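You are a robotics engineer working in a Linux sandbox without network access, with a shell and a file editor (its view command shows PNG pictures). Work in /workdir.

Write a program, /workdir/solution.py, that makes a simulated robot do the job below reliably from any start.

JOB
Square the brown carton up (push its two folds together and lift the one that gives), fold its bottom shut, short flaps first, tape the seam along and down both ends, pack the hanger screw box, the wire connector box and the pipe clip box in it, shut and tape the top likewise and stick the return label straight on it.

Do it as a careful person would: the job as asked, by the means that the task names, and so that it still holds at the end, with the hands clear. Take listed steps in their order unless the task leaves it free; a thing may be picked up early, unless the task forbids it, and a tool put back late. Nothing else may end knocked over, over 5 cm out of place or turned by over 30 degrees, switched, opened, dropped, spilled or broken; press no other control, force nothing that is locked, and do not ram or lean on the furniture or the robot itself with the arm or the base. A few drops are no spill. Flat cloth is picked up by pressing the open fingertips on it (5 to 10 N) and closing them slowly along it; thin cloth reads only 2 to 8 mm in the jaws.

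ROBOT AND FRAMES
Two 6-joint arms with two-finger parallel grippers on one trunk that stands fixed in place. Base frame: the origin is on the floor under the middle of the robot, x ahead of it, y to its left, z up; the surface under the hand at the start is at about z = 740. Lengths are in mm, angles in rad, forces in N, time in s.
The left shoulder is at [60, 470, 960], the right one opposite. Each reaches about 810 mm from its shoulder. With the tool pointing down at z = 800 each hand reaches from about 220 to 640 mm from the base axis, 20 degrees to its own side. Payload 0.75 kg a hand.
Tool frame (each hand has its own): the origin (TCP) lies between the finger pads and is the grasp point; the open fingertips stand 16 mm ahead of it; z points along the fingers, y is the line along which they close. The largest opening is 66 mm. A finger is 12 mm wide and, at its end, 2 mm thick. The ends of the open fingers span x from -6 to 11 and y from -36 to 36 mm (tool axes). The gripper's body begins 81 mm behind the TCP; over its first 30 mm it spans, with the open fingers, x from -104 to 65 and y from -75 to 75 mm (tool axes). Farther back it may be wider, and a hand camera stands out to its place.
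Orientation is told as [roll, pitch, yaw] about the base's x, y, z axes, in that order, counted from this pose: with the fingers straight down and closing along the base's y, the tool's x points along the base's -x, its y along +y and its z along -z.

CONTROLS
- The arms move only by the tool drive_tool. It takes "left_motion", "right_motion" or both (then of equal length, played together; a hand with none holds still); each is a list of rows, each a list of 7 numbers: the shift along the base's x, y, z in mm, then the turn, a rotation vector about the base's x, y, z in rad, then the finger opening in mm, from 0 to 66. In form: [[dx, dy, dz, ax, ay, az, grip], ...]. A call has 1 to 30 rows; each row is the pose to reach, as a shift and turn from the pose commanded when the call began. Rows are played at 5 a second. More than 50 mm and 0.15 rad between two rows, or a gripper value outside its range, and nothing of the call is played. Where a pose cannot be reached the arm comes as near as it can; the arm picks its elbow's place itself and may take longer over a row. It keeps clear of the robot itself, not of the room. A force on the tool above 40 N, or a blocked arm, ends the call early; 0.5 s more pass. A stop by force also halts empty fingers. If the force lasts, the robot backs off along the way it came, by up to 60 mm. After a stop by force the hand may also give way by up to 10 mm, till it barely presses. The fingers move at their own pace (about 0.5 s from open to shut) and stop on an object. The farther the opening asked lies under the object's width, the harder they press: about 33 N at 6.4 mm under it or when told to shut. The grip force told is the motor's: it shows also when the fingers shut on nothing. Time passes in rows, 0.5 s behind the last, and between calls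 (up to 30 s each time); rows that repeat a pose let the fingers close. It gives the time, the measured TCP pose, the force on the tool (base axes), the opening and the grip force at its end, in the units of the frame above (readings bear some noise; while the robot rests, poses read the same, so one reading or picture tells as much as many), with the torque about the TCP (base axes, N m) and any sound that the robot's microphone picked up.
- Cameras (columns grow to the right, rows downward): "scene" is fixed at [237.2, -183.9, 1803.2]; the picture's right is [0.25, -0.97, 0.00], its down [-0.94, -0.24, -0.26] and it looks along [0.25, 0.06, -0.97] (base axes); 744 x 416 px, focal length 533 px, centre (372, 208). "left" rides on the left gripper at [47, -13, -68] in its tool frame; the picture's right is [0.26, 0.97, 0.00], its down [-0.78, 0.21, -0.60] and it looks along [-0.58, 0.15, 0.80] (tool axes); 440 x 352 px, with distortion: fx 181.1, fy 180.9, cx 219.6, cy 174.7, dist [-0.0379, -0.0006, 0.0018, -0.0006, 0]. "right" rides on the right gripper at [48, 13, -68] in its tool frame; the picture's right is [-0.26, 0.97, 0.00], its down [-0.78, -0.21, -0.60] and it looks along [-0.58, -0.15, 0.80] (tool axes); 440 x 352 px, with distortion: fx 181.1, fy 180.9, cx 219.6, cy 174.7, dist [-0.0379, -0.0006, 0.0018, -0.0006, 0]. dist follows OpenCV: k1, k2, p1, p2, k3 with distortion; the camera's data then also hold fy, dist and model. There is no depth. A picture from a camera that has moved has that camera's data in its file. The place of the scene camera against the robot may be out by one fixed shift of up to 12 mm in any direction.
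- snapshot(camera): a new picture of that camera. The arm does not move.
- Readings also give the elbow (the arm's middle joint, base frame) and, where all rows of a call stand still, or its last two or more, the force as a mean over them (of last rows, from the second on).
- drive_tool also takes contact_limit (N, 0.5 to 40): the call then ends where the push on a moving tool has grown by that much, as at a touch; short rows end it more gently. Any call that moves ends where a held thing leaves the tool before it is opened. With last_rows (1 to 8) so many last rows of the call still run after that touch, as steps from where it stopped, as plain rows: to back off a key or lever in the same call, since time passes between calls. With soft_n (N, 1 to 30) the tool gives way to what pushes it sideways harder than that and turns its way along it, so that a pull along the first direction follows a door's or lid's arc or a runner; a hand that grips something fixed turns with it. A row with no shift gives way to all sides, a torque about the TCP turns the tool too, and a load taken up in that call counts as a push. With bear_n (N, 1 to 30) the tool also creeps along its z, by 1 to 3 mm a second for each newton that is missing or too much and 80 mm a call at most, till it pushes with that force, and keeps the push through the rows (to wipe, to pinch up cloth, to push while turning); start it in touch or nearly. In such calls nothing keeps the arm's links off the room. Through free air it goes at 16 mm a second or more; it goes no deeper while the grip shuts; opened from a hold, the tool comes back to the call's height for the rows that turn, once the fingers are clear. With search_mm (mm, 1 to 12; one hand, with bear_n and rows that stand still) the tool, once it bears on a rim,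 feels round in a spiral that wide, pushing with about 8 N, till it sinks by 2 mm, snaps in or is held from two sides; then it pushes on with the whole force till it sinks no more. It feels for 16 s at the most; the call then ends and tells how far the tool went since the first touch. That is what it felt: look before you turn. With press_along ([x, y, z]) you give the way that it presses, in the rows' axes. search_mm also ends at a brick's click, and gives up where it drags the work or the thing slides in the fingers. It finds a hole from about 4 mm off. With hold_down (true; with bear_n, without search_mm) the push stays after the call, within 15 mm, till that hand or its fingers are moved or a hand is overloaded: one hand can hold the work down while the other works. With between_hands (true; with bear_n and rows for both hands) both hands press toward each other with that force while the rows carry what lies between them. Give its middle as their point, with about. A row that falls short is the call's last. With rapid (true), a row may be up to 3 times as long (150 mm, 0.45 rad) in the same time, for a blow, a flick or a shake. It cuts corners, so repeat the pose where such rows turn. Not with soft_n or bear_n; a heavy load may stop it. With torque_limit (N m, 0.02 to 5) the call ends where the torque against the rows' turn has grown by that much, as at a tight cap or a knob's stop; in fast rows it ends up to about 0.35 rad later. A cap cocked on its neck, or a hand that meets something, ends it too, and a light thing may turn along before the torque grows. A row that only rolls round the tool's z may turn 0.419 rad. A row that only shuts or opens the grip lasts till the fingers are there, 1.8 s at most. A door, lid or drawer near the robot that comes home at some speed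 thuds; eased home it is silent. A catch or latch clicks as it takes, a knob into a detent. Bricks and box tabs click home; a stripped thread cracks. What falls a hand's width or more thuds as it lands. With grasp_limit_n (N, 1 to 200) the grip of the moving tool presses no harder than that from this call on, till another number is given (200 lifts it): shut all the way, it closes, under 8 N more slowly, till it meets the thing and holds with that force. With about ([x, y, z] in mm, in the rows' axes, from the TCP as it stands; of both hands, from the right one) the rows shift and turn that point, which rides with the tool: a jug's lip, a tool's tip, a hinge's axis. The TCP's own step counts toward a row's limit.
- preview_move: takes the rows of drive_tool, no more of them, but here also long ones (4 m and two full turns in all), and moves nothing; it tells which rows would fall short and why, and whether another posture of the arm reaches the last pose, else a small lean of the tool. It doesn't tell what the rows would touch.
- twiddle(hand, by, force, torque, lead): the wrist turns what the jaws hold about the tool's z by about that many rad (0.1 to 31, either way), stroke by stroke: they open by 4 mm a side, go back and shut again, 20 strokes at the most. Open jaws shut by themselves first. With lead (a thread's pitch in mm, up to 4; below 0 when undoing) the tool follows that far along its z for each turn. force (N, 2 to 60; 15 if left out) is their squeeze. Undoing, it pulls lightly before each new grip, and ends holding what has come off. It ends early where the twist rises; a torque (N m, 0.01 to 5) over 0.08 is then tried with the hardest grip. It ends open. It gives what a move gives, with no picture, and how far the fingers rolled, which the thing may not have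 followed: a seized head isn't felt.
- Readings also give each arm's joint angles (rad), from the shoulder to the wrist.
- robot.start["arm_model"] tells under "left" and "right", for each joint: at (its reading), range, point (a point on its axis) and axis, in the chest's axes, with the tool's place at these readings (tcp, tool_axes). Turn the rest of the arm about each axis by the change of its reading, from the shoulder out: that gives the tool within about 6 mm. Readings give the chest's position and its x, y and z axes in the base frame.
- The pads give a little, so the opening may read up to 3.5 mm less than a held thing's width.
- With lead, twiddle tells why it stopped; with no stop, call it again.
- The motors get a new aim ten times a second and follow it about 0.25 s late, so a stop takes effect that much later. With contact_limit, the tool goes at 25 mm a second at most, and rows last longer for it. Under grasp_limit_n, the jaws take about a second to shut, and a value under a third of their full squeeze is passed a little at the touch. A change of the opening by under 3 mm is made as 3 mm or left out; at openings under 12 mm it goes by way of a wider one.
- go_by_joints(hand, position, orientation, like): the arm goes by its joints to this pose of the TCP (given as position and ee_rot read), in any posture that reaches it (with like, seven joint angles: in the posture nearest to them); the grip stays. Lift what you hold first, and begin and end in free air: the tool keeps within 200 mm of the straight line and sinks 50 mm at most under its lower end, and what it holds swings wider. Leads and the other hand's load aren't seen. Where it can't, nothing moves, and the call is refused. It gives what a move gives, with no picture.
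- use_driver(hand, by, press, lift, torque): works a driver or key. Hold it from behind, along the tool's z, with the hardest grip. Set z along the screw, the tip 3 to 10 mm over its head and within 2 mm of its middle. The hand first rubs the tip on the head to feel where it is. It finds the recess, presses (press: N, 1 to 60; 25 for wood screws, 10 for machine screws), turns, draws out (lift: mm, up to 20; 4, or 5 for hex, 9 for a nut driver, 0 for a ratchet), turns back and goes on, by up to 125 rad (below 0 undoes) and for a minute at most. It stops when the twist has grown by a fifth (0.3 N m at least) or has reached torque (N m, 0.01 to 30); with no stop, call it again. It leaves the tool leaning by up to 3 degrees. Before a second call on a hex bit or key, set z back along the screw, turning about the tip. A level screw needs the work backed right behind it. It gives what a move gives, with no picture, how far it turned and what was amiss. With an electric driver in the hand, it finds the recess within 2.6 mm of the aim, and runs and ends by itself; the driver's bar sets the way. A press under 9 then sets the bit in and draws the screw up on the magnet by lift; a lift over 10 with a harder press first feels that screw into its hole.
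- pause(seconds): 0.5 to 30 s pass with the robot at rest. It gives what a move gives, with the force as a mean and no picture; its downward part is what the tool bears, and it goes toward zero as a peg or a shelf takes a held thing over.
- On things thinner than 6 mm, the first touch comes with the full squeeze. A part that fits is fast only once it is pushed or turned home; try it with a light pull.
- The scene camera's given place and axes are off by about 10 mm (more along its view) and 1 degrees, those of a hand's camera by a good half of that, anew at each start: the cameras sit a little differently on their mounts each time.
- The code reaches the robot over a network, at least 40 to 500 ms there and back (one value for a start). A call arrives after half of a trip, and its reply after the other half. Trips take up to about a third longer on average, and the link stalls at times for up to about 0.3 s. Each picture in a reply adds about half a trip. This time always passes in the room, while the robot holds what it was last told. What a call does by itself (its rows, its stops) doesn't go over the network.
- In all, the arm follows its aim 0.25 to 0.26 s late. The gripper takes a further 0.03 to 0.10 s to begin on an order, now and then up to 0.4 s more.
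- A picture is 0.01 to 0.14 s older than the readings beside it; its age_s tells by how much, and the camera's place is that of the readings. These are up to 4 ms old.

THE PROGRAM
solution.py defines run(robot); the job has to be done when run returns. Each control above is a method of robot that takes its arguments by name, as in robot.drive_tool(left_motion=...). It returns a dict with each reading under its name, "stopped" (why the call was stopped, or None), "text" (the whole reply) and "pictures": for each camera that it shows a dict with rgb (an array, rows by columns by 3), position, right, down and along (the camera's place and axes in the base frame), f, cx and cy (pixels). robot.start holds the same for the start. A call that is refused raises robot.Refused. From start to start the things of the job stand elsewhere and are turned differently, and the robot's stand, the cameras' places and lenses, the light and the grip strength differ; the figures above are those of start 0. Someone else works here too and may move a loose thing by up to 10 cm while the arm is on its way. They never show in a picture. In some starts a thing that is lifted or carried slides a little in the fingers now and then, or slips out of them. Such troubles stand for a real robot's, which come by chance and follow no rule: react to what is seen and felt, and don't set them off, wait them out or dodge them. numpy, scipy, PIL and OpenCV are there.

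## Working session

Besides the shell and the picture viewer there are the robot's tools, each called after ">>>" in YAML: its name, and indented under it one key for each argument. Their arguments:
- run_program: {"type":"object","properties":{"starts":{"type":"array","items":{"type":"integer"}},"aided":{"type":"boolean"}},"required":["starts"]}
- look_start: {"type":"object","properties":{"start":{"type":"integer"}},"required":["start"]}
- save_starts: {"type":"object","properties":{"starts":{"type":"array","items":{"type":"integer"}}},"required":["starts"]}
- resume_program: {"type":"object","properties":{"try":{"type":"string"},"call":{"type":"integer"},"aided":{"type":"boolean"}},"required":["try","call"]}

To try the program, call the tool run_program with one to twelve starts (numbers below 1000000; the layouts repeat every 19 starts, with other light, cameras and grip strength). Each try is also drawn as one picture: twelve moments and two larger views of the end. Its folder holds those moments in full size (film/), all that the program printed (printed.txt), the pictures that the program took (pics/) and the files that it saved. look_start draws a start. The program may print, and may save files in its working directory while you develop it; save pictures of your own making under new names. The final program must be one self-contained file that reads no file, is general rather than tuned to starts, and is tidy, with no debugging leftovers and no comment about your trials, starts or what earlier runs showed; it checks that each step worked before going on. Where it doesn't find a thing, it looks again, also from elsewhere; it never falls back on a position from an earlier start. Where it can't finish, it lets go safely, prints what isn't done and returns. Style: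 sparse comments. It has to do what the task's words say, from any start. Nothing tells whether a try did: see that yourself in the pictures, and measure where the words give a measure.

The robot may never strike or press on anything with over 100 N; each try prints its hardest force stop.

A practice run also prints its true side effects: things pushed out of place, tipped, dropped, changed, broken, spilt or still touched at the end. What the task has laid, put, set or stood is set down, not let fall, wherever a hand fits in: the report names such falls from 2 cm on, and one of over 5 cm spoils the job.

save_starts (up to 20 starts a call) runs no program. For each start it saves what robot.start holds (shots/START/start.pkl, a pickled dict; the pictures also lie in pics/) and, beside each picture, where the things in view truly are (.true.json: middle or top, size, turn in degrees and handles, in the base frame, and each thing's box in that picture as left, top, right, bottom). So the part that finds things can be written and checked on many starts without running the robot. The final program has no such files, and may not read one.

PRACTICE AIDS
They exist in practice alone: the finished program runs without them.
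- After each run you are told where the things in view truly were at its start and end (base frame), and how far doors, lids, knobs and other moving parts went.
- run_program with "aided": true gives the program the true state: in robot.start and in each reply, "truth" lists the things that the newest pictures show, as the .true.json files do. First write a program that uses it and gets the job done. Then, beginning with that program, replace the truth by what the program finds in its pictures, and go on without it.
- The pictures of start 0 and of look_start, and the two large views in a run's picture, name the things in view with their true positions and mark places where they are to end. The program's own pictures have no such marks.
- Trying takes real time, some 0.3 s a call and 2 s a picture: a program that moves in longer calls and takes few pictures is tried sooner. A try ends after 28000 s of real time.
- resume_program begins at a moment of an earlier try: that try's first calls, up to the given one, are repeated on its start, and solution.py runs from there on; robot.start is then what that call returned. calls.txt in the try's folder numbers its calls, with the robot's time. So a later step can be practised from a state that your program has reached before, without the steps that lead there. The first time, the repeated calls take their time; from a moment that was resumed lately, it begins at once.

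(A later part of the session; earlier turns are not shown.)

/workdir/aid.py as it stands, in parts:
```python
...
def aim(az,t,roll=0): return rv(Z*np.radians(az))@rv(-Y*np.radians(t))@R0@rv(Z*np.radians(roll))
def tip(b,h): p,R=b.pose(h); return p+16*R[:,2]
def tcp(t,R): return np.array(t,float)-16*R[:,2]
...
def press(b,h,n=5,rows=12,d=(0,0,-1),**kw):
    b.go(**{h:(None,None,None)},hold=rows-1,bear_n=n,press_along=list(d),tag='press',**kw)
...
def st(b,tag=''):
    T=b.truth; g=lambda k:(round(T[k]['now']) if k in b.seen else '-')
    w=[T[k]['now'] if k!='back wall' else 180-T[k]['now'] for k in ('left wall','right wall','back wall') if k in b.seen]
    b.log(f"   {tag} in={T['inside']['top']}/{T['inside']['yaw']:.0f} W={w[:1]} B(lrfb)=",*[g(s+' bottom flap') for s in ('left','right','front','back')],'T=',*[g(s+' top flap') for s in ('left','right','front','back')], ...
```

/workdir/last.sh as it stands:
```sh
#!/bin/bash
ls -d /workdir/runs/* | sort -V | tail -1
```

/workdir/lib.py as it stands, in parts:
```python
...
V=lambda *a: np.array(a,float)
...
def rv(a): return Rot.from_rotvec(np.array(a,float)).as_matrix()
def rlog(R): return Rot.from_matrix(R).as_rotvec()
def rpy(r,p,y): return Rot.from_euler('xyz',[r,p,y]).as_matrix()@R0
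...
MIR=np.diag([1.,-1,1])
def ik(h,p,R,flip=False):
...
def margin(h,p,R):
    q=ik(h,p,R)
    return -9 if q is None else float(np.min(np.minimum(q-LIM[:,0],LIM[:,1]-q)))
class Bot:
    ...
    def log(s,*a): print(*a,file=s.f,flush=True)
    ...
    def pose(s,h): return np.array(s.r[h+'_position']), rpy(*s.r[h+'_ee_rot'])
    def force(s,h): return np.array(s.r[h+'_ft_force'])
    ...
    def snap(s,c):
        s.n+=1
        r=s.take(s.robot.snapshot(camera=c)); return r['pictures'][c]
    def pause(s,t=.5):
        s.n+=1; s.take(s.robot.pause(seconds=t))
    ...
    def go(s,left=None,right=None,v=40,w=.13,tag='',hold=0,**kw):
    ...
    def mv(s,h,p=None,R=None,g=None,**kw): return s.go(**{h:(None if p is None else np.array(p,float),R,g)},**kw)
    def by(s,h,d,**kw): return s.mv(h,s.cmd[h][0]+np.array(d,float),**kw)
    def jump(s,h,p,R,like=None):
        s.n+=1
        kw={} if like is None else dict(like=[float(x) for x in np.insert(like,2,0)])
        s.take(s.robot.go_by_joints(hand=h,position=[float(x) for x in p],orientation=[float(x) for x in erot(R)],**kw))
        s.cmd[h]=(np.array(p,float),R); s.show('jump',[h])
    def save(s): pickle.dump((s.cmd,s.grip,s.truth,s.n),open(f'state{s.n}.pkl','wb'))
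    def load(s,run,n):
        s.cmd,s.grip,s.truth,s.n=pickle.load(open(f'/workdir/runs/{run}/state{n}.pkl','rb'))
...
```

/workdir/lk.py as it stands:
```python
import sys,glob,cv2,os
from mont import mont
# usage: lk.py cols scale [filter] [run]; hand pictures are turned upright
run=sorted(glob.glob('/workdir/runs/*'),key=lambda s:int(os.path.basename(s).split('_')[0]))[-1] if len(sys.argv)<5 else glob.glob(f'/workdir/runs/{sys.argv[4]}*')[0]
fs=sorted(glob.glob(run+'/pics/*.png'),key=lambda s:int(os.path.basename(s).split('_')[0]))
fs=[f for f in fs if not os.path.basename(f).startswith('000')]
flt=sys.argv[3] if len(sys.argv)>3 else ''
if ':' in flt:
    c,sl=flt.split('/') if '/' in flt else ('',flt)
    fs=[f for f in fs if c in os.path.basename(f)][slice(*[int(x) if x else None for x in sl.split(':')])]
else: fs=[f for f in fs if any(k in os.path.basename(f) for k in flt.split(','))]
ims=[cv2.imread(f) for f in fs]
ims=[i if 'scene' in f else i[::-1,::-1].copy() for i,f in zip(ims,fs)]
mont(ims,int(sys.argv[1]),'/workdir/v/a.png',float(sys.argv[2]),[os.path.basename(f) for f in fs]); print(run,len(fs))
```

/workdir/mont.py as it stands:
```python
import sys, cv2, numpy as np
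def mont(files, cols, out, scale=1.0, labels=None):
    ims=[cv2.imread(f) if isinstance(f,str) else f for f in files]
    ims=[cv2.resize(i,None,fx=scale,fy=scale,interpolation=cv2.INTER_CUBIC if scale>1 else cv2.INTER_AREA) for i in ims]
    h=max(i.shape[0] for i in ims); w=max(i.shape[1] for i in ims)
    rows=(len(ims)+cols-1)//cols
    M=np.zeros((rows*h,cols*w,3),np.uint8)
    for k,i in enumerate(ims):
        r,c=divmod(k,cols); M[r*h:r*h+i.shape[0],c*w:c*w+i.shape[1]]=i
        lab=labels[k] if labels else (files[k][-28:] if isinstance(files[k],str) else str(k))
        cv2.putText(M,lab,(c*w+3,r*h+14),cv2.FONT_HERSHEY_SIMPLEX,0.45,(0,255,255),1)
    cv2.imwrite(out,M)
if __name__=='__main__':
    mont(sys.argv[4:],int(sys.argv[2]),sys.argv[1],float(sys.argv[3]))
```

>>> resume_program:
  try: "009_start5"
  call: 61
  aided: true

```text
start 5: the program ran to its end; ended at 151 s after 18 calls; force stops 0; side effects: none; picture: runs/010_start5/film.png
truly, at the start (base frame, mm): hanger screw box middle [398.0, 162.0, 760.0], turned 84.0 degrees; brown carton inside top [475.0, -165.0, 828.0], turned -90.0 degrees; wire connector box middle [503.0, 227.0, 760.0], turned -74.0 degrees; pipe clip box middle [512.0, 92.0, 758.0], turned 139.0 degrees; return label middle [620.0, 80.0, 815.0], turned -90.0 degrees; brown carton left bottom flap middle [430.0, -130.0, 749.0], turned to 0.0 degrees (shut 90.0, open 0.0); brown carton front bottom flap middle [426.0, -165.0, 742.0], turned to 0.0 degrees (shut 90.0, open 0.0); brown carton left wall middle [520.0, -130.0, 749.0], turned to 2.0 degrees (shut 90.0, open 0.0); brown carton back bottom flap middle [426.0, -335.0, 752.0], turned to 0.0 degrees (shut 90.0, open 0.0); brown carton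 back wall middle [520.0, -335.0, 752.0], turned to 178.0 degrees (shut 90.0, open 0.0); brown carton left top flap middle [610.0, -130.0, 749.0], turned to 0.0 degrees (shut 90.0, open 0.0); brown carton front top flap middle [614.0, -165.0, 742.0], turned to 0.0 degrees (shut 90.0, open 0.0); label feeder middle [646.0, 80.0, 777.0], turned -90.0 degrees; brown carton back top flap middle [614.0, -335.0, 752.0], turned to 0.0 degrees (shut 90.0, open 0.0)
truly, at the end (base frame, mm): hanger screw box middle [400.0, 419.0, 760.0], turned 0.0 degrees; brown carton inside top [370.0, -83.0, 828.0], turned -88.0 degrees; wire connector box middle [527.0, 419.0, 760.0], turned 0.0 degrees; pipe clip box middle [638.0, 399.0, 758.0], turned 179.0 degrees; return label middle [620.0, 80.0, 815.0], turned -90.0 degrees; brown carton left wall middle [413.0, -33.0, 790.0], turned to 31.4 degrees (shut 90.0, open 0.0); brown carton left top flap middle [502.0, -30.0, 789.0], turned to 1.0 degrees (shut 90.0, open 0.0); brown carton back wall middle [420.0, -226.0, 834.0], turned to 148.6 degrees (shut 90.0, open 0.0); brown carton right wall middle [422.0, -275.0, 786.0], turned to 31.4 degrees (shut 90.0, open 0.0); brown carton back top flap middle [514.0, -223.0, 834.0], turned to 0.0 degrees (shut 90.0, open 0.0); brown carton left bottom flap middle [323.0, -37.0, 790.0], turned to 0.0 degrees (shut 90.0, open 0.0); brown carton right top flap middle [512.0, -271.0, 786.0], turned to 0.2 degrees (shut 90.0, open 0.0); brown carton front top flap middle [508.0, -78.0, 742.0], turned to 0.5 degrees (shut 90.0, open 0.0); brown carton back bottom flap middle [326.0, -230.0, 834.0], turned to 0.0 degrees (shut 90.0, open 0.0); brown carton right bottom flap middle [332.0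, -278.0, 786.0], turned to -0.0 degrees (shut 90.0, open 0.0); brown carton front bottom flap middle [321.0, -85.0, 742.0], turned to 0.1 degrees (shut 90.0, open 0.0)
truly, parts that move: brown carton left bottom flap turns from 90 (shut) to 0 (open) degrees: 0 at the start, 0 to 0 on the way, 0 at the end; brown carton front bottom flap turns from 90 (shut) to 0 (open) degrees: 0 at the start, 0 to 0.1 on the way, 0.1 at the end; brown carton left wall turns from 90 (shut) to 0 (open) degrees: 2 at the start, 2 to 97.6 on the way, 31.4 at the end; brown carton back bottom flap turns from 90 (shut) to 0 (open) degrees: 0 at the start, 0 to 0 on the way, 0 at the end; brown carton back wall turns from 90 (shut) to 0 (open) degrees: 178 at the start, 82.4 to 178 on the way, 148.6 at the end; brown carton left top flap turns from 90 (shut) to 0 (open) degrees: 0 at the start, 0 to 1.5 on the way, 1 at the end; brown carton front top flap turns from 90 (shut) to 0 (open) degrees: 0 at the start, 0 to 0.8 on the way, 0.5 at the end; brown carton back top flap turns from 90 (shut) to 0 (open) degrees: 0 at the start, 0 to 0 on the way, 0 at the end
```

```bash
cd /workdir; cut -c1-150 $(./last.sh)/log.txt | grep -v "stopped in"; python3 lk.py 2 0.8 -4:
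```

```text
#1  L p [421  41 764] e [ 0.   -0.97 -1.54] lag [-6  2 -7] F [ 3  7 11] g 65.8 0
    in=[367.0, -97.0, 831.0]/-90 W=[22.5] B(lrfb)= 0 - 0 0 T= 0 - 0 0 bw [413.0, -373.0, 805.0]
#3  R p [ 413 -370  846] e [ 0.01 -0.73  1.54] lag [-2  1  7] F [  4 -12  -1] g 66.0 0
   35 in=[367.0, -97.0, 831.0]/-90 W=[35.8] B(lrfb)= 0 - 0 0 T= 0 - 0 0 bw [412.0, -355.0, 840.0]
#4  R p [ 416 -341  879] e [ 0.01 -0.73  1.51] lag [-5  5  3] F [ -3 -15   9] g 66.0 0
   50 in=[367.0, -97.0, 831.0]/-90 W=[50.6] B(lrfb)= 0 - 0 0 T= 0 - 0 0 bw [412.0, -326.0, 872.0]
#5  R p [ 418 -278  914] e [ 0.02 -0.76  1.5 ] lag [-7 -7 -9] F [ 0 -9 19] g 65.8 0
   70 in=[367.0, -98.0, 832.0]/-90 W=[75.6] B(lrfb)= 0 - 0 0 T= 0 - 0 0 bw [412.0, -262.0, 907.0]
#6  R p [ 405 -212  907] e [ 0.03 -0.74  1.56] lag [  6 -18   3] F [-4 -5  2] g 66.0 0
   90 in=[369.0, -98.0, 841.0]/-88 W=[97.6] B(lrfb)= 0 - 0 0 T= 0 - 0 0 bw [414.0, -190.0, 929.0]
#8  R p [ 407 -297  901] e [ 0.04 -0.74  1.55] lag [  4 -23   9] F [11  1 -5] g 66.0 0
    in=[369.0, -98.0, 841.0]/-88 W=[71.5] B(lrfb)= 0 0 0 0 T= 0 0 0 0 bw [393.0, -284.0, 909.0]
    in=[369.0, -98.0, 841.0]/-88 W=[71.4] B(lrfb)= 0 0 0 0 T= 0 0 0 0 bw [393.0, -284.0, 909.0]
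#11  R p [ 417 -179  896] e [ 0.01 -0.74  1.55] lag [-6  1  0] F [-12 -21  15] g 66.0 0
   110 in=[354.0, -25.0, 885.0]/-89 W=[51.0] B(lrfb)= 0 0 0 0 T= 0 0 0 0 bw [400.0, -164.0, 1070.0]
#12  R p [ 406 -267  886] e [ 0.04 -0.73  1.55] lag [  6 -22  10] F [11  1 -6] g 66.0 0
    in=[354.0, -25.0, 885.0]/-89 W=[52.7] B(lrfb)= 0 0 0 0 T= 0 0 0 0 bw [396.0, -284.0, 968.0]
    in=[354.0, -25.0, 885.0]/-89 W=[52.7] B(lrfb)= 0 0 0 0 T= 0 0 0 0 bw [396.0, -285.0, 968.0]
#14  R p [ 447 -199  879] e [-0.07 -0.7   1.58] lag [0 0 0] F [12  3 -6] g 66.0 0
   125 in=[370.0, -38.0, 870.0]/-86 W=[60.1] B(lrfb)= 0 0 0 0 T= 2 0 1 0 bw [425.0, -196.0, 1011.0]
#16  R p [ 447 -325  902] e [-0.07 -0.71  1.58] lag [ 0 -4 -2] F [12  1 -5] g 66.0 0
    in=[370.0, -38.0, 870.0]/-86 W=[31.4] B(lrfb)= 0 0 0 0 T= 1 0 - 0 bw [425.0, -346.0, 832.0]
    in=[370.0, -38.0, 870.0]/-86 W=[31.4] B(lrfb)= 0 0 0 0 T= 1 0 - 0 bw [425.0, -346.0, 832.0]
/workdir/runs/010_start5 4
```

View /workdir/v/a.png

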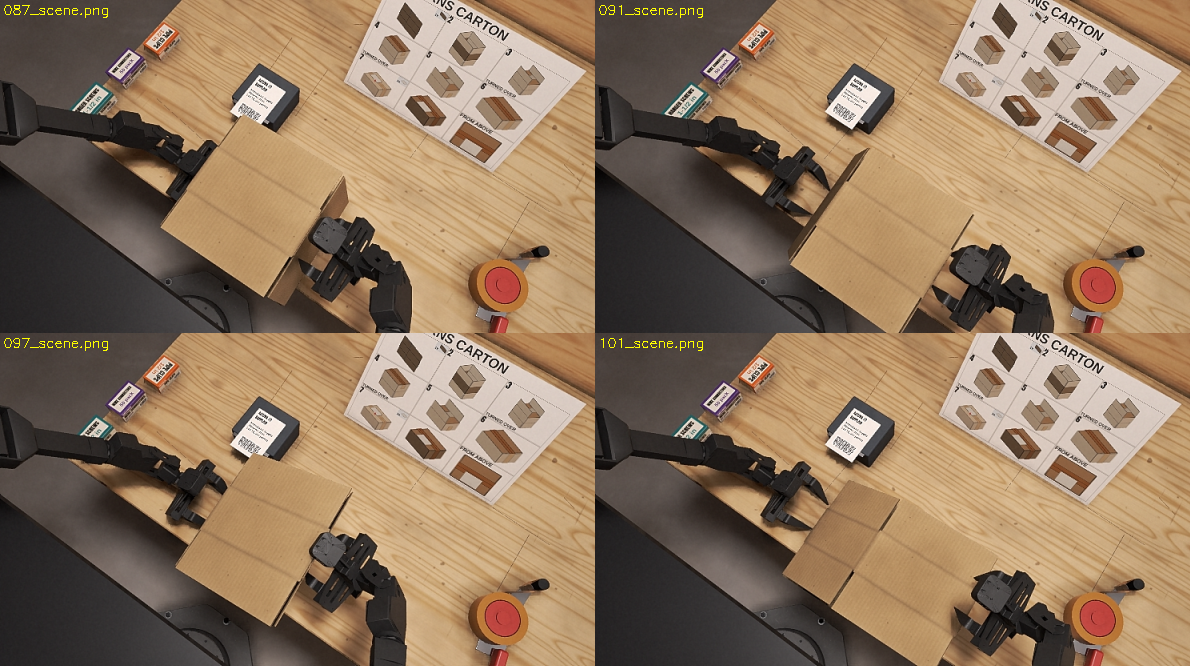

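```bash
cd /workdir; cat > exp.py <<'E'
from aid import *
def run(robot):
    b=Bot(robot); b.n=61
    RL=aim(-90,54); RR=aim(90,42)
    b.cmd['right']=(b.pose('right')[0]+V(0,0,8),RR)
    x=411; yh=-216
    def arc(a0,a1,r=172):
        b.go(right=[(tcp([x,yh-r*np.cos(a)-3,743+r*np.sin(a)],RR),RR) for a in np.radians(np.linspace(a0,a1,1+max(1,int(abs(a1-a0)/4)))[1:])]); st(b,a1)
    arc(22,35,170); arc(35,57,168)
    b.by('right',[0,-70,0],v=10); st(b)
    t=tip(b,'left'); b.mv('left',tcp(t+V(0,12,12),RL),RL,w=.1); press(b,'left',4,hold_down=True)
    b.snap('scene'); st(b); b.save()
    c=V(*b.truth['back wall']['pivot']); th=np.arctan2(c[2]-743,yh-c[1]); b.log(c,th)
    def vee(a,back=0):
        R=aim(90,min(65,90-np.degrees(a)/2-5),90); d=V(0,np.cos(a/2),-np.sin(a/2))
        return (V(x,yh-172*np.cos(a),743+172*np.sin(a))-back*d,R,40)
    b.by('right',[0,-40,40]); b.go(right=vee(th,70)); b.go(right=vee(th,12)); b.snap('right'); st(b)
    for a0,a1 in ((np.degrees(th),60),(60,80),(80,98)):
        b.go(right=[vee(a,4) for a in np.radians(np.linspace(a0,a1,7)[1:])]); st(b,a1)
    b.snap('scene'); b.save()
    b.by('left',[0,80,20]); st(b)
    b.go(right=[vee(a,4) for a in np.radians(np.linspace(98,115,7)[1:])]); st(b); b.snap('scene')
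    b.go(right=[vee(np.radians(100),20),vee(np.radians(90),70)]); st(b); b.pause(10); st(b)
    b.snap('scene'); b.save()
E
```

```text
(no output)
```

>>> resume_program:
  try: "009_start5"
  call: 61
  aided: true

```text
start 5: the program ran to its end; ended at 135 s after 20 calls; force stops 1, the hardest at 40 N; side effects: rt carton right is still touched; picture: runs/011_start5/film.png
truly, at the start (base frame, mm): hanger screw box middle [398.0, 162.0, 760.0], turned 84.0 degrees; brown carton inside top [475.0, -165.0, 828.0], turned -90.0 degrees; wire connector box middle [503.0, 227.0, 760.0], turned -74.0 degrees; pipe clip box middle [512.0, 92.0, 758.0], turned 139.0 degrees; return label middle [620.0, 80.0, 815.0], turned -90.0 degrees; brown carton left bottom flap middle [430.0, -130.0, 749.0], turned to 0.0 degrees (shut 90.0, open 0.0); brown carton front bottom flap middle [426.0, -165.0, 742.0], turned to 0.0 degrees (shut 90.0, open 0.0); brown carton left wall middle [520.0, -130.0, 749.0], turned to 2.0 degrees (shut 90.0, open 0.0); brown carton back bottom flap middle [426.0, -335.0, 752.0], turned to 0.0 degrees (shut 90.0, open 0.0); brown carton back wall middle [520.0, -335.0, 752.0], turned to 178.0 degrees (shut 90.0, open 0.0); brown carton left top flap middle [610.0, -130.0, 749.0], turned to 0.0 degrees (shut 90.0, open 0.0); brown carton front top flap middle [614.0, -165.0, 742.0], turned to 0.0 degrees (shut 90.0, open 0.0); label feeder middle [646.0, 80.0, 777.0], turned -90.0 degrees; brown carton back top flap middle [614.0, -335.0, 752.0], turned to 0.0 degrees (shut 90.0, open 0.0)
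truly, at the end (base frame, mm): brown carton middle [420.0, -16.0, 789.0], turned -91.0 degrees; hanger screw box middle [400.0, 419.0, 760.0], turned 0.0 degrees; brown carton inside top [376.0, 19.0, 868.0], turned -91.0 degrees; wire connector box middle [527.0, 419.0, 760.0], turned 0.0 degrees; pipe clip box middle [638.0, 399.0, 758.0], turned 179.0 degrees; return label middle [620.0, 80.0, 815.0], turned -90.0 degrees; brown carton right wall middle [417.0, -193.0, 891.0], turned to 16.6 degrees (shut 90.0, open 0.0); brown carton back wall middle [417.0, -145.0, 901.0], turned to 163.4 degrees (shut 90.0, open 0.0); brown carton right bottom flap middle [327.0, -191.0, 890.0], turned to 0.0 degrees (shut 90.0, open 0.0); brown carton left wall middle [420.0, 31.0, 799.0], turned to 16.6 degrees (shut 90.0, open 0.0); brown carton right top flap middle [507.0, -194.0, 890.0], turned to 0.0 degrees (shut 90.0, open 0.0); brown carton back bottom flap middle [324.0, -144.0, 901.0], turned to 0.0 degrees (shut 90.0, open 0.0); brown carton back top flap middle [511.0, -147.0, 901.0], turned to 0.0 degrees (shut 90.0, open 0.0); brown carton left bottom flap middle [330.0, 32.0, 799.0], turned to 0.0 degrees (shut 90.0, open 0.0); brown carton left top flap middle [510.0, 29.0, 799.0], turned to 0.0 degrees (shut 90.0, open 0.0); brown carton front bottom flap middle [326.0, -15.0, 789.0], turned to 0.1 degrees (shut 90.0, open 0.0)
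truly, parts that move: brown carton left bottom flap turns from 90 (shut) to 0 (open) degrees: 0 at the start, 0 to 0 on the way, 0 at the end; brown carton front bottom flap turns from 90 (shut) to 0 (open) degrees: 0 at the start, 0 to 0.1 on the way, 0.1 at the end; brown carton left wall turns from 90 (shut) to 0 (open) degrees: 2 at the start, 2 to 58.9 on the way, 16.6 at the end; brown carton back bottom flap turns from 90 (shut) to 0 (open) degrees: 0 at the start, 0 to 0 on the way, 0 at the end; brown carton back wall turns from 90 (shut) to 0 (open) degrees: 178 at the start, 121.1 to 178 on the way, 163.4 at the end; brown carton left top flap turns from 90 (shut) to 0 (open) degrees: 0 at the start, 0 to 0 on the way, 0 at the end; brown carton front top flap turns from 90 (shut) to 0 (open) degrees: 0 at the start, 0 to 0 on the way, 0 at the end; brown carton back top flap turns from 90 (shut) to 0 (open) degrees: 0 at the start, 0 to 0 on the way, 0 at the end
```

```bash
cd /workdir; cut -c1-150 $(./last.sh)/log.txt | grep -v "stopped in"; python3 lk.py 3 0.7 -5:
```

```text
#62  R p [ 413 -370  847] e [ 0.   -0.73  1.54] lag [-2  1  6] F [  7 -14   1] g 66.0 0
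   35 in=[368.0, -97.0, 829.0]/-90 W=[34.8] B(lrfb)= 0 0 0 - T= 0 0 0 0 bw [413.0, -356.0, 841.0]
#63  R p [ 414 -321  895] e [ 0.02 -0.74  1.51] lag [-3  0  0] F [ -1 -12  10] g 66.0 0
   57 in=[368.0, -98.0, 829.0]/-90 W=[58.9] B(lrfb)= 0 0 0 - T= 0 0 0 0 bw [413.0, -306.0, 889.0]
#64  R p [ 405 -369  894] e [ 0.02 -0.74  1.57] lag [  6 -23   2] F [-3  2  2] g 66.0 0
    in=[368.0, -97.0, 828.0]/-90 W=[10.0] B(lrfb)= 0 0 0 0 T= 0 0 0 - bw [415.0, -384.0, 773.0]
#65  L p [400  37 768] e [ 0.03 -0.95 -1.61] lag [15 16 -1] F [ 1 -2  3] g 66.0 0
#66 press L p [400  38 764] e [-0.01 -0.96 -1.56] lag [16 15  0] F [-7  8 15] g 66.0 0
    in=[364.0, -109.0, 828.0]/-88 W=[9.9] B(lrfb)= 0 0 0 0 T= 0 0 0 - bw [417.0, -395.0, 773.0]
[ 417. -395.  773.] 0.16605447426835027
#68  R p [ 403 -407  924] e [ 0.06 -0.75  1.54] lag [  8 -24  11] F [ 0  0 -7] g 66.0 0
#69  R p [ 402 -430  776] e [ 1.15  0.01 -0.  ] lag [  9 -25   1] F [-6  3  6] g 40.0 0
#70  R p [ 411 -410  775] e [ 1.15 -0.   -0.05] lag [0 0 0] F [-5  2  2] g 40.0 0
    in=[364.0, -109.0, 828.0]/-88 W=[9.9] B(lrfb)= 0 0 0 0 T= 0 0 - 0 bw [417.0, -395.0, 773.0]
#72  R p [ 414 -310  888] e [ 0.96  0.01 -0.01] lag [-3  5  6] F [ 7  0 -6] g 40.0 0
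   60 in=[363.0, -83.0, 847.0]/-89 W=[34.1] B(lrfb)= 0 0 0 0 T= 0 0 - 0 bw [413.0, -338.0, 900.0]
#73  R p [ 425 -279  910] e [ 0.77 -0.01 -0.05] lag [-14  30   5] F [ -2 -15   1] g 41.6 13
   80 in=[374.0, -66.0, 853.0]/-89 W=[35.6] B(lrfb)= 0 0 0 0 T= 0 0 - 0 bw [422.0, -313.0, 926.0]
#74  R p [ 452 -264  927] e [ 0.63 -0.07 -0.09] lag [0 0 0] F [ 8 -2  2] g 38.6 4
   98 in=[391.0, -43.0, 863.0]/-87 W=[26.7] B(lrfb)= 0 0 0 0 T= 0 0 - 0 bw [450.0, -300.0, 943.0]
#76  L p [422 135 779] e [-0.04 -0.95 -1.48] lag [-7 -2  5] F [ 8 -5 -9] g 66.0 0
    in=[389.0, -35.0, 863.0]/-87 W=[24.7] B(lrfb)= 0 0 0 0 T= 0 0 - 0 bw [447.0, -296.0, 941.0]
#77  R p [ 424 -163  908] e [ 0.48 -0.03 -0.01] lag [-13  18  -5] F [ -7 -17   9] g 43.0 19
    in=[381.0, 86.0, 873.0]/-90 W=[2.0] B(lrfb)= 0 0 0 0 T= 0 0 - 0 bw [428.0, -208.0, 933.0]
#79  R p [ 410 -220  934] e [0.63 0.02 0.  ] lag [0 0 0] F [-3  0  0] g 39.8 0
    in=[376.0, 19.0, 869.0]/-91 W=[16.6] B(lrfb)= 0 0 0 0 T= 0 0 - 0 bw [415.0, -257.0, 946.0]
    in=[376.0, 19.0, 868.0]/-91 W=[16.6] B(lrfb)= 0 0 0 0 T= 0 0 - 0 bw [416.0, -257.0, 946.0]
/workdir/runs/011_start5 5
```

View /workdir/v/a.png

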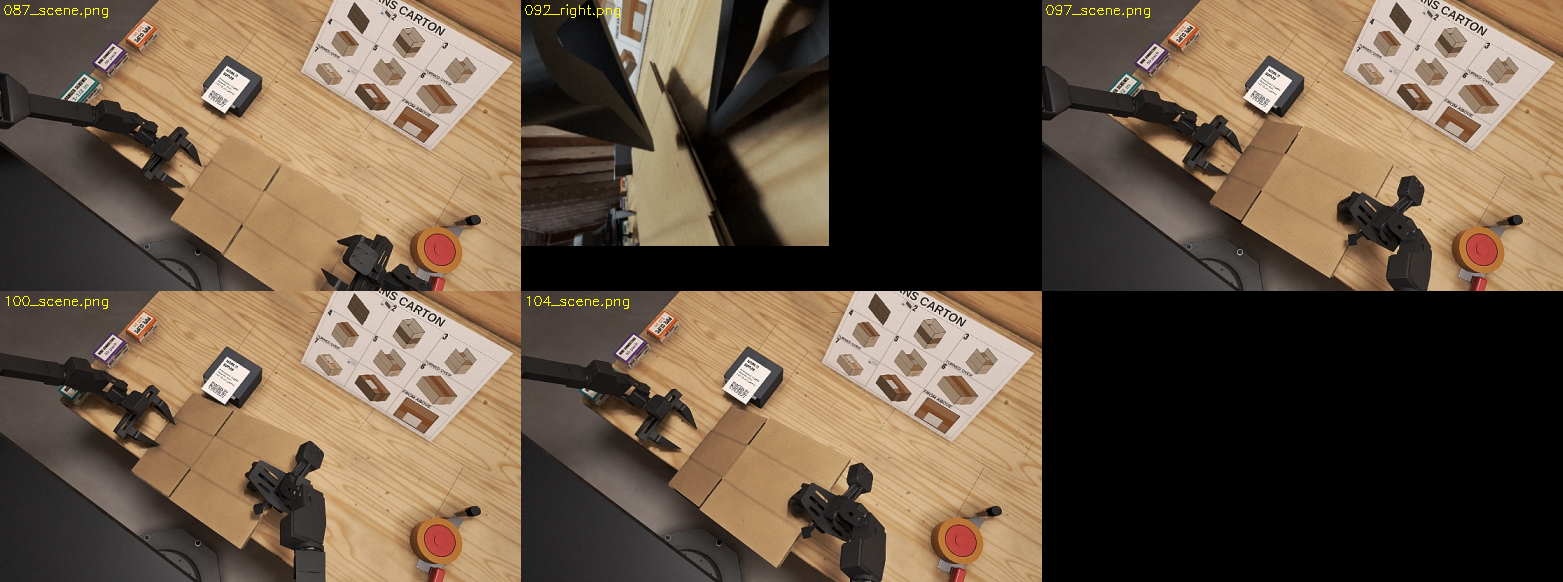

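```bash
cd /workdir; cat > exp.py <<'E'
from aid import *
def run(robot):
    b=Bot(robot); rng=np.random.default_rng(1); rec=[]
    b.jump('left',V(350,350,1000),aim(0,0)); b.jump('right',V(350,-450,1000),aim(0,0))
    for i in range(40):
        t={}
        for h,s in (('left',1),('right',-1)):
            while 1:
                p=V(rng.uniform(280,560),s*rng.uniform(200,500),rng.uniform(900,1080)); R=aim(rng.uniform(-70,70),rng.uniform(0,60),rng.uniform(-60,60))
                P,Q=b.cmd[h]; a=rlog(R@Q.T)
                if all(margin(h,P+(p-P)*k,rv(a*k)@Q)>.25 and ik(h,P+(p-P)*k,rv(a*k)@Q)[4]>.3 for k in np.linspace(.1,1,8)): break
            t[h]=(p,R)
        ok=b.go(**t,hold=3 if i%2 else 0)
        rec.append((ok,dict(b.cmd),{k:v for k,v in b.r.items() if k!='pictures'}))
    pickle.dump(rec,open('rec.pkl','wb'))
E
```

```text
(no output)
```

>>> run_program:
  starts: [4]

```text
start 4: the program ran to its end; ended at 146 s after 42 calls; force stops 0; side effects: none; picture: runs/012_start4/film.png
truly, at the start (base frame, mm): brown carton middle [452.0, -375.0, 742.0], turned -93.0 degrees; hanger screw box middle [348.0, 64.0, 760.0], turned 90.0 degrees; brown carton inside top [408.0, -372.0, 828.0], turned -93.0 degrees; wire connector box middle [610.0, -177.0, 760.0], turned 15.0 degrees; pipe clip box middle [464.0, -52.0, 758.0], turned -113.0 degrees; return label middle [587.0, -34.0, 815.0], turned -81.0 degrees; brown carton left bottom flap middle [364.0, -335.0, 749.0], turned to 0.0 degrees (shut 90.0, open 0.0); brown carton front bottom flap middle [358.0, -369.0, 742.0], turned to 0.0 degrees (shut 90.0, open 0.0); brown carton left wall middle [454.0, -340.0, 749.0], turned to 2.0 degrees (shut 90.0, open 0.0);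 brown carton back bottom flap middle [348.0, -539.0, 752.0], turned to 0.0 degrees (shut 90.0, open 0.0); brown carton left top flap middle [544.0, -345.0, 749.0], turned to 0.0 degrees (shut 90.0, open 0.0); brown carton back wall middle [442.0, -545.0, 752.0], turned to 178.0 degrees (shut 90.0, open 0.0); brown carton front top flap middle [546.0, -381.0, 742.0], turned to 0.0 degrees (shut 90.0, open 0.0); brown carton back top flap middle [536.0, -550.0, 752.0], turned to 0.0 degrees (shut 90.0, open 0.0)
truly, at the end (base frame, mm): brown carton middle [452.0, -375.0, 742.0], turned -93.0 degrees; hanger screw box middle [348.0, 64.0, 760.0], turned 90.0 degrees; brown carton inside top [408.0, -372.0, 828.0], turned -93.0 degrees; wire connector box middle [610.0, -177.0, 760.0], turned 15.0 degrees; pipe clip box middle [464.0, -52.0, 758.0], turned -113.0 degrees; return label middle [587.0, -34.0, 815.0], turned -81.0 degrees; brown carton left bottom flap middle [364.0, -335.0, 749.0], turned to 0.0 degrees (shut 90.0, open 0.0); brown carton left wall middle [454.0, -340.0, 749.0], turned to 2.0 degrees (shut 90.0, open 0.0); brown carton front bottom flap middle [358.0, -369.0, 742.0], turned to 0.0 degrees (shut 90.0, open 0.0); brown carton left top flap middle [544.0, -345.0, 749.0], turned to 0.0 degrees (shut 90.0, open 0.0); brown carton front top flap middle [546.0, -381.0, 742.0], turned to 0.0 degrees (shut 90.0, open 0.0); brown carton back bottom flap middle [348.0, -539.0, 752.0], turned to 0.0 degrees (shut 90.0, open 0.0); brown carton back wall middle [442.0, -545.0, 752.0], turned to 178.0 degrees (shut 90.0, open 0.0); brown carton back top flap middle [536.0, -550.0, 752.0], turned to 0.0 degrees (shut 90.0, open 0.0); label feeder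 middle [612.0, -30.0, 777.0], turned -81.0 degrees
truly, parts that move: brown carton left bottom flap turns from 90 (shut) to 0 (open) degrees: 0 at the start, 0 to 0 on the way, 0 at the end; brown carton front bottom flap turns from 90 (shut) to 0 (open) degrees: 0 at the start, 0 to 0 on the way, 0 at the end; brown carton left wall turns from 90 (shut) to 0 (open) degrees: 2 at the start, 2 to 2 on the way, 2 at the end; brown carton back bottom flap turns from 90 (shut) to 0 (open) degrees: 0 at the start, 0 to 0 on the way, 0 at the end; brown carton left top flap turns from 90 (shut) to 0 (open) degrees: 0 at the start, 0 to 0 on the way, 0 at the end; brown carton back wall turns from 90 (shut) to 0 (open) degrees: 178 at the start, 178 to 178 on the way, 178 at the end; brown carton front top flap turns from 90 (shut) to 0 (open) degrees: 0 at the start, 0 to 0 on the way, 0 at the end; brown carton back top flap turns from 90 (shut) to 0 (open) degrees: 0 at the start, 0 to 0 on the way, 0 at the end
```

```bash
cd /workdir; cat >> lib.py <<'E'
def fk(q):
    """right-arm chain; returns TCP, R, and the joints' (axis, point)"""
    p=V(60,-470,960); R=np.eye(3); J=[]
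    for a,off,k in zip((Z,Y,Y,Z,Y,Z),(V(0,0,0),V(60,0,300),V(0,0,300),V(0,0,0),V(0,0,0),V(0,0,199.7)),q):
        J.append((R@a,p)); R=R@rv(a*k); p=p+R@off
    return p,R,J
def jac(q):
    p,R,J=fk(q); return np.array([[*np.cross(a,p-o)/1000,*a] for a,o in J]).T
E
python3 - <<'E'
from lib import *
import glob
rec=pickle.load(open(sorted(glob.glob('runs/*/rec.pkl'))[-1],'rb'))
D=[];T=[]
for ok,cmd,r in rec:
    if not ok: print('bad'); continue
    for h in HANDS:
        q=np.array(r[h+'_joint angles'])[[0,1,3,4,5,6]]; p=np.array(r[h+'_position']); R=rpy(*r[h+'_ee_rot'])
        F=np.array(r[h+'_ft_force']); M=np.array(r[h+'_ft_torque'])
        if h=='left': F=MIR@F; M=-MIR@M
        qm=ik(h,p,R); qc=ik(h,*cmd[h])
        D.append(qc-qm); T.append(-jac(q).T@np.r_[F,M])
D=np.array(D);T=np.array(T)
print(fk(qm)[0],p,qm,q)
for j in range(6):
  for s in (0,1):
    A=np.c_[T[s::2,j],np.ones(len(T)//2)]; c=np.linalg.lstsq(A,D[s::2,j],rcond=None)[0]
    print(j,s,'K %.1f off %.4f  std d %.4f res %.4f  |tau| %.2f'%(1/c[0],c[1],D[s::2,j].std(),(D[s::2,j]-A@c).std(),np.abs(T[s::2,j]).mean()))
E
```

```text
[ 383.9 -297.5 1019.7] [ 383.9 -297.5 1019.7] [ 0.84 -0.11  2.   -0.76  1.16  1.64] [ 0.84 -0.11  2.   -0.75  1.16  1.64]
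0 0 K 1479.6 off -0.0013  std d 0.0031 res 0.0031  |tau| 0.58
0 1 K 995.7 off -0.0011  std d 0.0035 res 0.0034  |tau| 0.56
1 0 K 1533.9 off -0.0082  std d 0.0085 res 0.0085  |tau| 0.62
1 1 K 488.2 off -0.0075  std d 0.0086 res 0.0085  |tau| 0.42
2 0 K 331.8 off -0.0070  std d 0.0090 res 0.0038  |tau| 2.75
2 1 K 360.1 off -0.0093  std d 0.0076 res 0.0042  |tau| 2.22
3 0 K 123.4 off -0.0001  std d 0.0072 res 0.0066  |tau| 0.27
3 1 K 113.0 off 0.0011  std d 0.0064 res 0.0059  |tau| 0.23
4 0 K -881.4 off 0.0013  std d 0.0047 res 0.0044  |tau| 1.56
4 1 K -787.7 off 0.0013  std d 0.0053 res 0.0050  |tau| 1.36
5 0 K -20.5 off -0.0011  std d 0.0070 res 0.0067  |tau| 0.04
5 1 K -129.0 off -0.0016  std d 0.0061 res 0.0061  |tau| 0.05
```

```bash
cd /workdir; cat > fitk.py <<'E'
from lib import *
import glob
rec=pickle.load(open(sorted(glob.glob('runs/*/rec.pkl'))[-1],'rb'))
for h in HANDS:
  D=[];FF=[];JJ=[];MM=[];Q=[];L=[]
  for ok,cmd,r in rec:
        q=np.array(r[h+'_joint angles'])[[0,1,3,4,5,6]]; p=np.array(r[h+'_position']); R=rpy(*r[h+'_ee_rot'])
        F=np.array(r[h+'_ft_force']); M=np.array(r[h+'_ft_torque'])
        if h=='left': F=MIR@F; M=-MIR@M
        D.append(ik(h,*cmd[h])-ik(h,p,R)); FF.append(F); MM.append(M); JJ.append(jac(q)); Q.append(q); L.append(cmd[h][0]-p)
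  D,FF,JJ,MM,Q,L=map(np.array,(D,FF,JJ,MM,Q,L))
  print(h,'lag',L.mean(0),L.std(0))
  T=np.array([-J[:3].T@F for J,F in zip(JJ,FF)])
  for j in range(6):
    A=np.c_[T[:,j],np.ones(len(T))]; c=np.linalg.lstsq(A,D[:,j],rcond=None)[0]; print(j,'K %.0f off %.4f std %.4f res %.4f'%(1/(c[0]+1e-12),c[1],D[:,j].std(),(D[:,j]-A@c).std()))
  if h=='right':
    dq=np.diff(Q,axis=0)
    for i in range(1,13): print(np.sign(dq[i-1]).astype(int),(D[i]*1000).round().astype(int),T[i,:3],FF[i],MM[i])
E
python3 fitk.py
```

```text
left lag [ 2.1  -0.39  6.48] [1.81 1.25 3.01]
0 K 1831 off -0.0013 std 0.0031 res 0.0031
1 K -2896 off -0.0086 std 0.0085 res 0.0085
2 K 342 off -0.0067 std 0.0090 res 0.0038
3 K 240 off -0.0004 std 0.0072 res 0.0071
4 K -802 off 0.0010 std 0.0047 res 0.0042
5 K 999999965826 off -0.0011 std 0.0070 res 0.0070
right lag [2.   0.38 6.55] [1.72 1.16 2.34]
0 K 826 off -0.0012 std 0.0035 res 0.0034
1 K 20658 off -0.0079 std 0.0086 res 0.0086
2 K 377 off -0.0092 std 0.0076 res 0.0043
3 K 185 off 0.0013 std 0.0064 res 0.0063
4 K -676 off 0.0012 std 0.0053 res 0.0048
5 K 1000000028327 off -0.0016 std 0.0061 res 0.0061
[ 1 -1  1  1 -1  1] [  4 -17  -1  -2  -5   9] [-0.97 -0.02  2.89] [6.  7.6 2. ] [-0.27  0.04 -0.07]
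[-1  1  1  1 -1 -1] [ -2   0 -17   7  -2  -9] [-0.23 -0.01 -2.54] [-7.3 -4.1 -0.9] [-0.2   0.21  0.04]
[ 1  1 -1 -1  1  1] [  2  -2 -17  -1   5  -3] [ 0.3  -0.48 -2.47] [-5.9 -3.7 -2.5] [ 0.22 -0.08  0.07]
[ 1 -1  1  1 -1 -1] [ -8 -19  -4  14   6  -9] [ 0.07 -0.59  1.99] [6.5 5.6 0.4] [ 0.03 -0.23 -0.07]
[-1  1 -1 -1  1 -1] [ -4   3 -20   0   7  -6] [-0.4  -0.74 -2.51] [-5.5 -0.1 -4.1] [ 0.11 -0.27 -0.08]
[ 1  1 -1 -1  1  1] [  1   0 -28  -4  11   2] [ 0.72 -1.2  -3.31] [-11.2  -7.8  -4.5] [ 0.17 -0.07  0.08]
[-1 -1  1  1 -1 -1] [-14 -12  -2  13  12 -15] [-0.02 -0.04  1.98] [7.1 2.4 0. ] [-0.12 -0.22 -0.09]
[ 1  1 -1 -1  1  1] [ -1  -3 -21  -1   5   9] [ 0.65 -1.01 -3.61] [-13.1  -6.5  -1.3] [ 0.06 -0.17  0.06]
[-1 -1  1  1 -1 -1] [ -2 -23  -3   1  -2  -7] [-0.65  0.27  2.91] [8.5 2.1 2.1] [-0.13  0.21 -0.1 ]
[-1  1 -1  1  1 -1] [ -4  -5 -10  14  -1  -7] [-0.82 -0.94 -3.12] [-8.7  1.  -3.3] [-0.12 -0.23 -0.11]
[-1 -1  1  1 -1 -1] [ -3 -17  -5   3  -3  -3] [ 0.54 -0.14  2.11] [ 7.3 -0.8 -0.7] [0.08 0.12 0.02]
[ 1 -1  1 -1 -1  1] [  1 -13  -7   4  -1   1] [ 0.46 -0.2   2.24] [ 7.7  2.6 -1.3] [0.02 0.05 0.05]
```

```bash
cd /workdir; cat >> aid.py <<'E'
def sync(b,*hs):
    for h in hs or HANDS: b.cmd[h]=b.pose(h)
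E
cat > exp.py <<'E'
from aid import *
def run(robot):
    b=Bot(robot); b.n=61
    RL=aim(-90,50); RR=aim(90,42)
    b.cmd['right']=(b.pose('right')[0]+V(0,22,8),RR)
    x=411; yh=-216
    def arc(a0,a1,r0,r1,**kw):
        n=1+max(1,int(abs(a1-a0)/4))
        b.go(right=[(tcp([x,yh-r*np.cos(a)-3,745+r*np.sin(a)],RR),RR) for a,r in zip(np.radians(np.linspace(a0,a1,n)[1:]),np.linspace(r0,r1,n)[1:])],**kw); st(b,a1)
    arc(22,35,155,160); arc(35,55,160,160)
    t=tip(b,'left'); b.mv('left',tcp(t+V(0,4,3),RL),RL,w=.1); st(b)
    arc(55,80,160,152); b.save()
    b.by('left',[0,90,30]); st(b)
    arc(80,100,152,140); arc(100,120,140,128); b.snap('scene')
    b.by('right',[0,-140,30],v=10); st(b); b.pause(10); st(b)
    b.snap('scene'); b.save()
E
```

```text
(no output)
```

>>> resume_program:
  try: "009_start5"
  call: 61
  aided: true

```text
start 5: the program ran to its end; ended at 121 s after 11 calls; force stops 1, the hardest at 40 N; side effects: none; picture: runs/013_start5/film.png
truly, at the start (base frame, mm): hanger screw box middle [398.0, 162.0, 760.0], turned 84.0 degrees; brown carton inside top [475.0, -165.0, 828.0], turned -90.0 degrees; wire connector box middle [503.0, 227.0, 760.0], turned -74.0 degrees; pipe clip box middle [512.0, 92.0, 758.0], turned 139.0 degrees; return label middle [620.0, 80.0, 815.0], turned -90.0 degrees; brown carton left bottom flap middle [430.0, -130.0, 749.0], turned to 0.0 degrees (shut 90.0, open 0.0); brown carton front bottom flap middle [426.0, -165.0, 742.0], turned to 0.0 degrees (shut 90.0, open 0.0); brown carton left wall middle [520.0, -130.0, 749.0], turned to 2.0 degrees (shut 90.0, open 0.0); brown carton back bottom flap middle [426.0, -335.0, 752.0], turned to 0.0 degrees (shut 90.0, open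 0.0); brown carton back wall middle [520.0, -335.0, 752.0], turned to 178.0 degrees (shut 90.0, open 0.0); brown carton left top flap middle [610.0, -130.0, 749.0], turned to 0.0 degrees (shut 90.0, open 0.0); brown carton front top flap middle [614.0, -165.0, 742.0], turned to 0.0 degrees (shut 90.0, open 0.0); label feeder middle [646.0, 80.0, 777.0], turned -90.0 degrees; brown carton back top flap middle [614.0, -335.0, 752.0], turned to 0.0 degrees (shut 90.0, open 0.0)
truly, at the end (base frame, mm): brown carton middle [400.0, 10.0, 742.0], turned -89.0 degrees; hanger screw box middle [400.0, 419.0, 760.0], turned 0.0 degrees; brown carton inside top [356.0, 10.0, 828.0], turned -89.0 degrees; wire connector box middle [527.0, 419.0, 760.0], turned 0.0 degrees; pipe clip box middle [638.0, 399.0, 758.0], turned 179.0 degrees; return label middle [620.0, 80.0, 815.0], turned -90.0 degrees; brown carton left wall middle [400.0, 50.0, 771.0], turned to 17.5 degrees (shut 90.0, open 0.0); brown carton left bottom flap middle [310.0, 49.0, 771.0], turned to 0.0 degrees (shut 90.0, open 0.0); brown carton left top flap middle [490.0, 51.0, 771.0], turned to -0.0 degrees (shut 90.0, open 0.0); brown carton front bottom flap middle [306.0, 9.0, 742.0], turned to 0.0 degrees (shut 90.0, open 0.0); brown carton front top flap middle [494.0, 11.0, 742.0], turned to 1.0 degrees (shut 90.0, open 0.0); brown carton right wall middle [402.0, -192.0, 767.0], turned to 17.5 degrees (shut 90.0, open 0.0); brown carton back wall middle [402.0, -152.0, 797.0], turned to 162.5 degrees (shut 90.0, open 0.0); brown carton right top flap middle [492.0, -191.0, 767.0], turned to -0.1 degrees (shut 90.0, open 0.0); brown carton right bottom flap middle [312.0, -192.0, 767.0], turned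 to -0.1 degrees (shut 90.0, open 0.0); brown carton back top flap middle [496.0, -151.0, 797.0], turned to 0.0 degrees (shut 90.0, open 0.0)
truly, parts that move: brown carton left bottom flap turns from 90 (shut) to 0 (open) degrees: 0 at the start, 0 to 0 on the way, 0 at the end; brown carton front bottom flap turns from 90 (shut) to 0 (open) degrees: 0 at the start, 0 to 0.1 on the way, 0 at the end; brown carton left wall turns from 90 (shut) to 0 (open) degrees: 2 at the start, 2 to 81.1 on the way, 17.5 at the end; brown carton back bottom flap turns from 90 (shut) to 0 (open) degrees: 0 at the start, 0 to 0 on the way, 0 at the end; brown carton back wall turns from 90 (shut) to 0 (open) degrees: 178 at the start, 99 to 178 on the way, 162.5 at the end; brown carton left top flap turns from 90 (shut) to 0 (open) degrees: 0 at the start, 0 to 0 on the way, -0 at the end; brown carton front top flap turns from 90 (shut) to 0 (open) degrees: 0 at the start, 0 to 1.6 on the way, 1 at the end; brown carton back top flap turns from 90 (shut) to 0 (open) degrees: 0 at the start, 0 to 0 on the way, 0 at the end
```

```bash
cd /workdir; cut -c1-150 $(./last.sh)/log.txt | grep -v "stopped in"
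```

```text
#62  R p [ 410 -375  841] e [ 0.02 -0.74  1.53] lag [ 1 14  7] F [ 9 -7 -4] g 66.0 0
   35 in=[368.0, -97.0, 829.0]/-90 W=[32.6] B(lrfb)= 0 0 0 0 T= 0 0 0 - bw [412.0, -360.0, 835.0]
#63  R p [ 410 -340  882] e [ 0.03 -0.74  1.52] lag [ 1 18  6] F [-1 -9  0] g 66.0 0
   55 in=[367.0, -98.0, 829.0]/-90 W=[50.9] B(lrfb)= 0 0 0 0 T= 0 0 0 - bw [412.0, -325.0, 875.0]
#64  L p [416  40 765] e [-0.   -0.88 -1.54] lag [ 0  6 -5] F [1 4 8] g 66.0 0
    in=[364.0, -98.0, 832.0]/-89 W=[52.6] B(lrfb)= 0 0 - 0 T= 0 0 0 0 bw [411.0, -321.0, 876.0]
#65  R p [ 411 -261  919] e [ 0.02 -0.77  1.53] lag [  0   5 -13] F [-8 -8 23] g 65.0 0
   80 in=[364.0, -98.0, 832.0]/-89 W=[81.1] B(lrfb)= 0 0 - 0 T= 0 0 0 0 bw [411.0, -246.0, 911.0]
#66  L p [398 121 779] e [-0.02 -0.87 -1.57] lag [17 14 10] F [ 6 -3 -8] g 66.0 0
    in=[353.0, -15.0, 843.0]/-90 W=[46.3] B(lrfb)= 0 0 0 0 T= 0 0 - 0 bw [399.0, -245.0, 910.0]
#67  R p [ 409 -215  892] e [ 0.03 -0.74  1.55] lag [ 2 10  3] F [-9 -9  6] g 65.8 0
   100 in=[353.0, -4.0, 831.0]/-90 W=[61.5] B(lrfb)= 0 0 0 - T= 0 0 2 0 bw [401.0, -205.0, 894.0]
#68  R p [ 413 -210  884] e [ 0.03 -0.74  1.53] lag [0 0 0] F [ 3  0 -7] g 66.0 0
   120 in=[356.0, 3.0, 831.0]/-89 W=[59.0] B(lrfb)= 0 0 0 - T= 0 0 1 0 bw [403.0, -202.0, 897.0]
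#70  R p [ 412 -347  916] e [ 0.04 -0.75  1.53] lag [ 1 -3 -1] F [ 3  1 -6] g 66.0 0
    in=[356.0, 10.0, 828.0]/-89 W=[17.5] B(lrfb)= 0 0 0 - T= 0 0 1 0 bw [403.0, -272.0, 795.0]
    in=[356.0, 10.0, 828.0]/-89 W=[17.5] B(lrfb)= 0 0 0 - T= 0 0 1 0 bw [403.0, -272.0, 795.0]
```

```bash
cd /workdir; cat > exp.py <<'E'
from aid import *
def run(robot):
    b=Bot(robot); b.n=38; b.grip={h:66 for h in HANDS}
    RL=aim(-90,50); RR=aim(90,42)
    t=b.truth['inside']['top']; x=t[0]+45; yl=t[1]+120
    b.go(left=(tcp([x-5,yl+20,860],RL),RL),right=(tcp([x,yl-430,900],RR),RR))
    b.go(left=(tcp([x-5,yl+12,765],RL),RL),right=(tcp([x,yl-430,760],RR),RR)); sync(b)
    press(b,'left',4,hold_down=True); press(b,'right',2)
    b.log(tip(b,'left'),tip(b,'right')); b.snap('scene')
    b.by('right',[0,20,3],v=5)
    for i in range(6):
        b.by('right',[0,10,0],v=5)
        if (b.cmd['right'][0]-b.pose('right')[0])[1]>18: break
    st(b); b.save()
    P=tip(b,'right'); yh=P[1]+172; z0=P[2]-2
    def arc(a0,a1):
        n=1+max(1,int(abs(a1-a0)/3)); w=[]
        for a in np.linspace(a0,a1,n)[1:]:
            py=np.interp(a,[0,15,40,90,100],[20,20,2,0,-6]); pz=np.interp(a,[0,10,40,90],[6,6,0,-3]); a=np.radians(a)
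            w.append((tcp([x,yh-172*np.cos(a)+py,z0+172*np.sin(a)+pz],RR),RR))
        b.go(right=w); st(b,a1); b.log('   L',tip(b,'left'),b.force('left'))
    arc(2,15); arc(15,40); arc(40,70); arc(70,90); arc(90,98); b.snap('scene'); b.save()
    b.by('left',[0,100,10]); st(b)
    arc(98,110); arc(110,125); b.snap('scene'); b.save()
    b.by('right',[0,-100,60],v=10); st(b); b.by('right',[0,-100,0],v=10); st(b); b.pause(10); st(b)
    b.snap('scene'); b.save()
E
```

```text
(no output)
```

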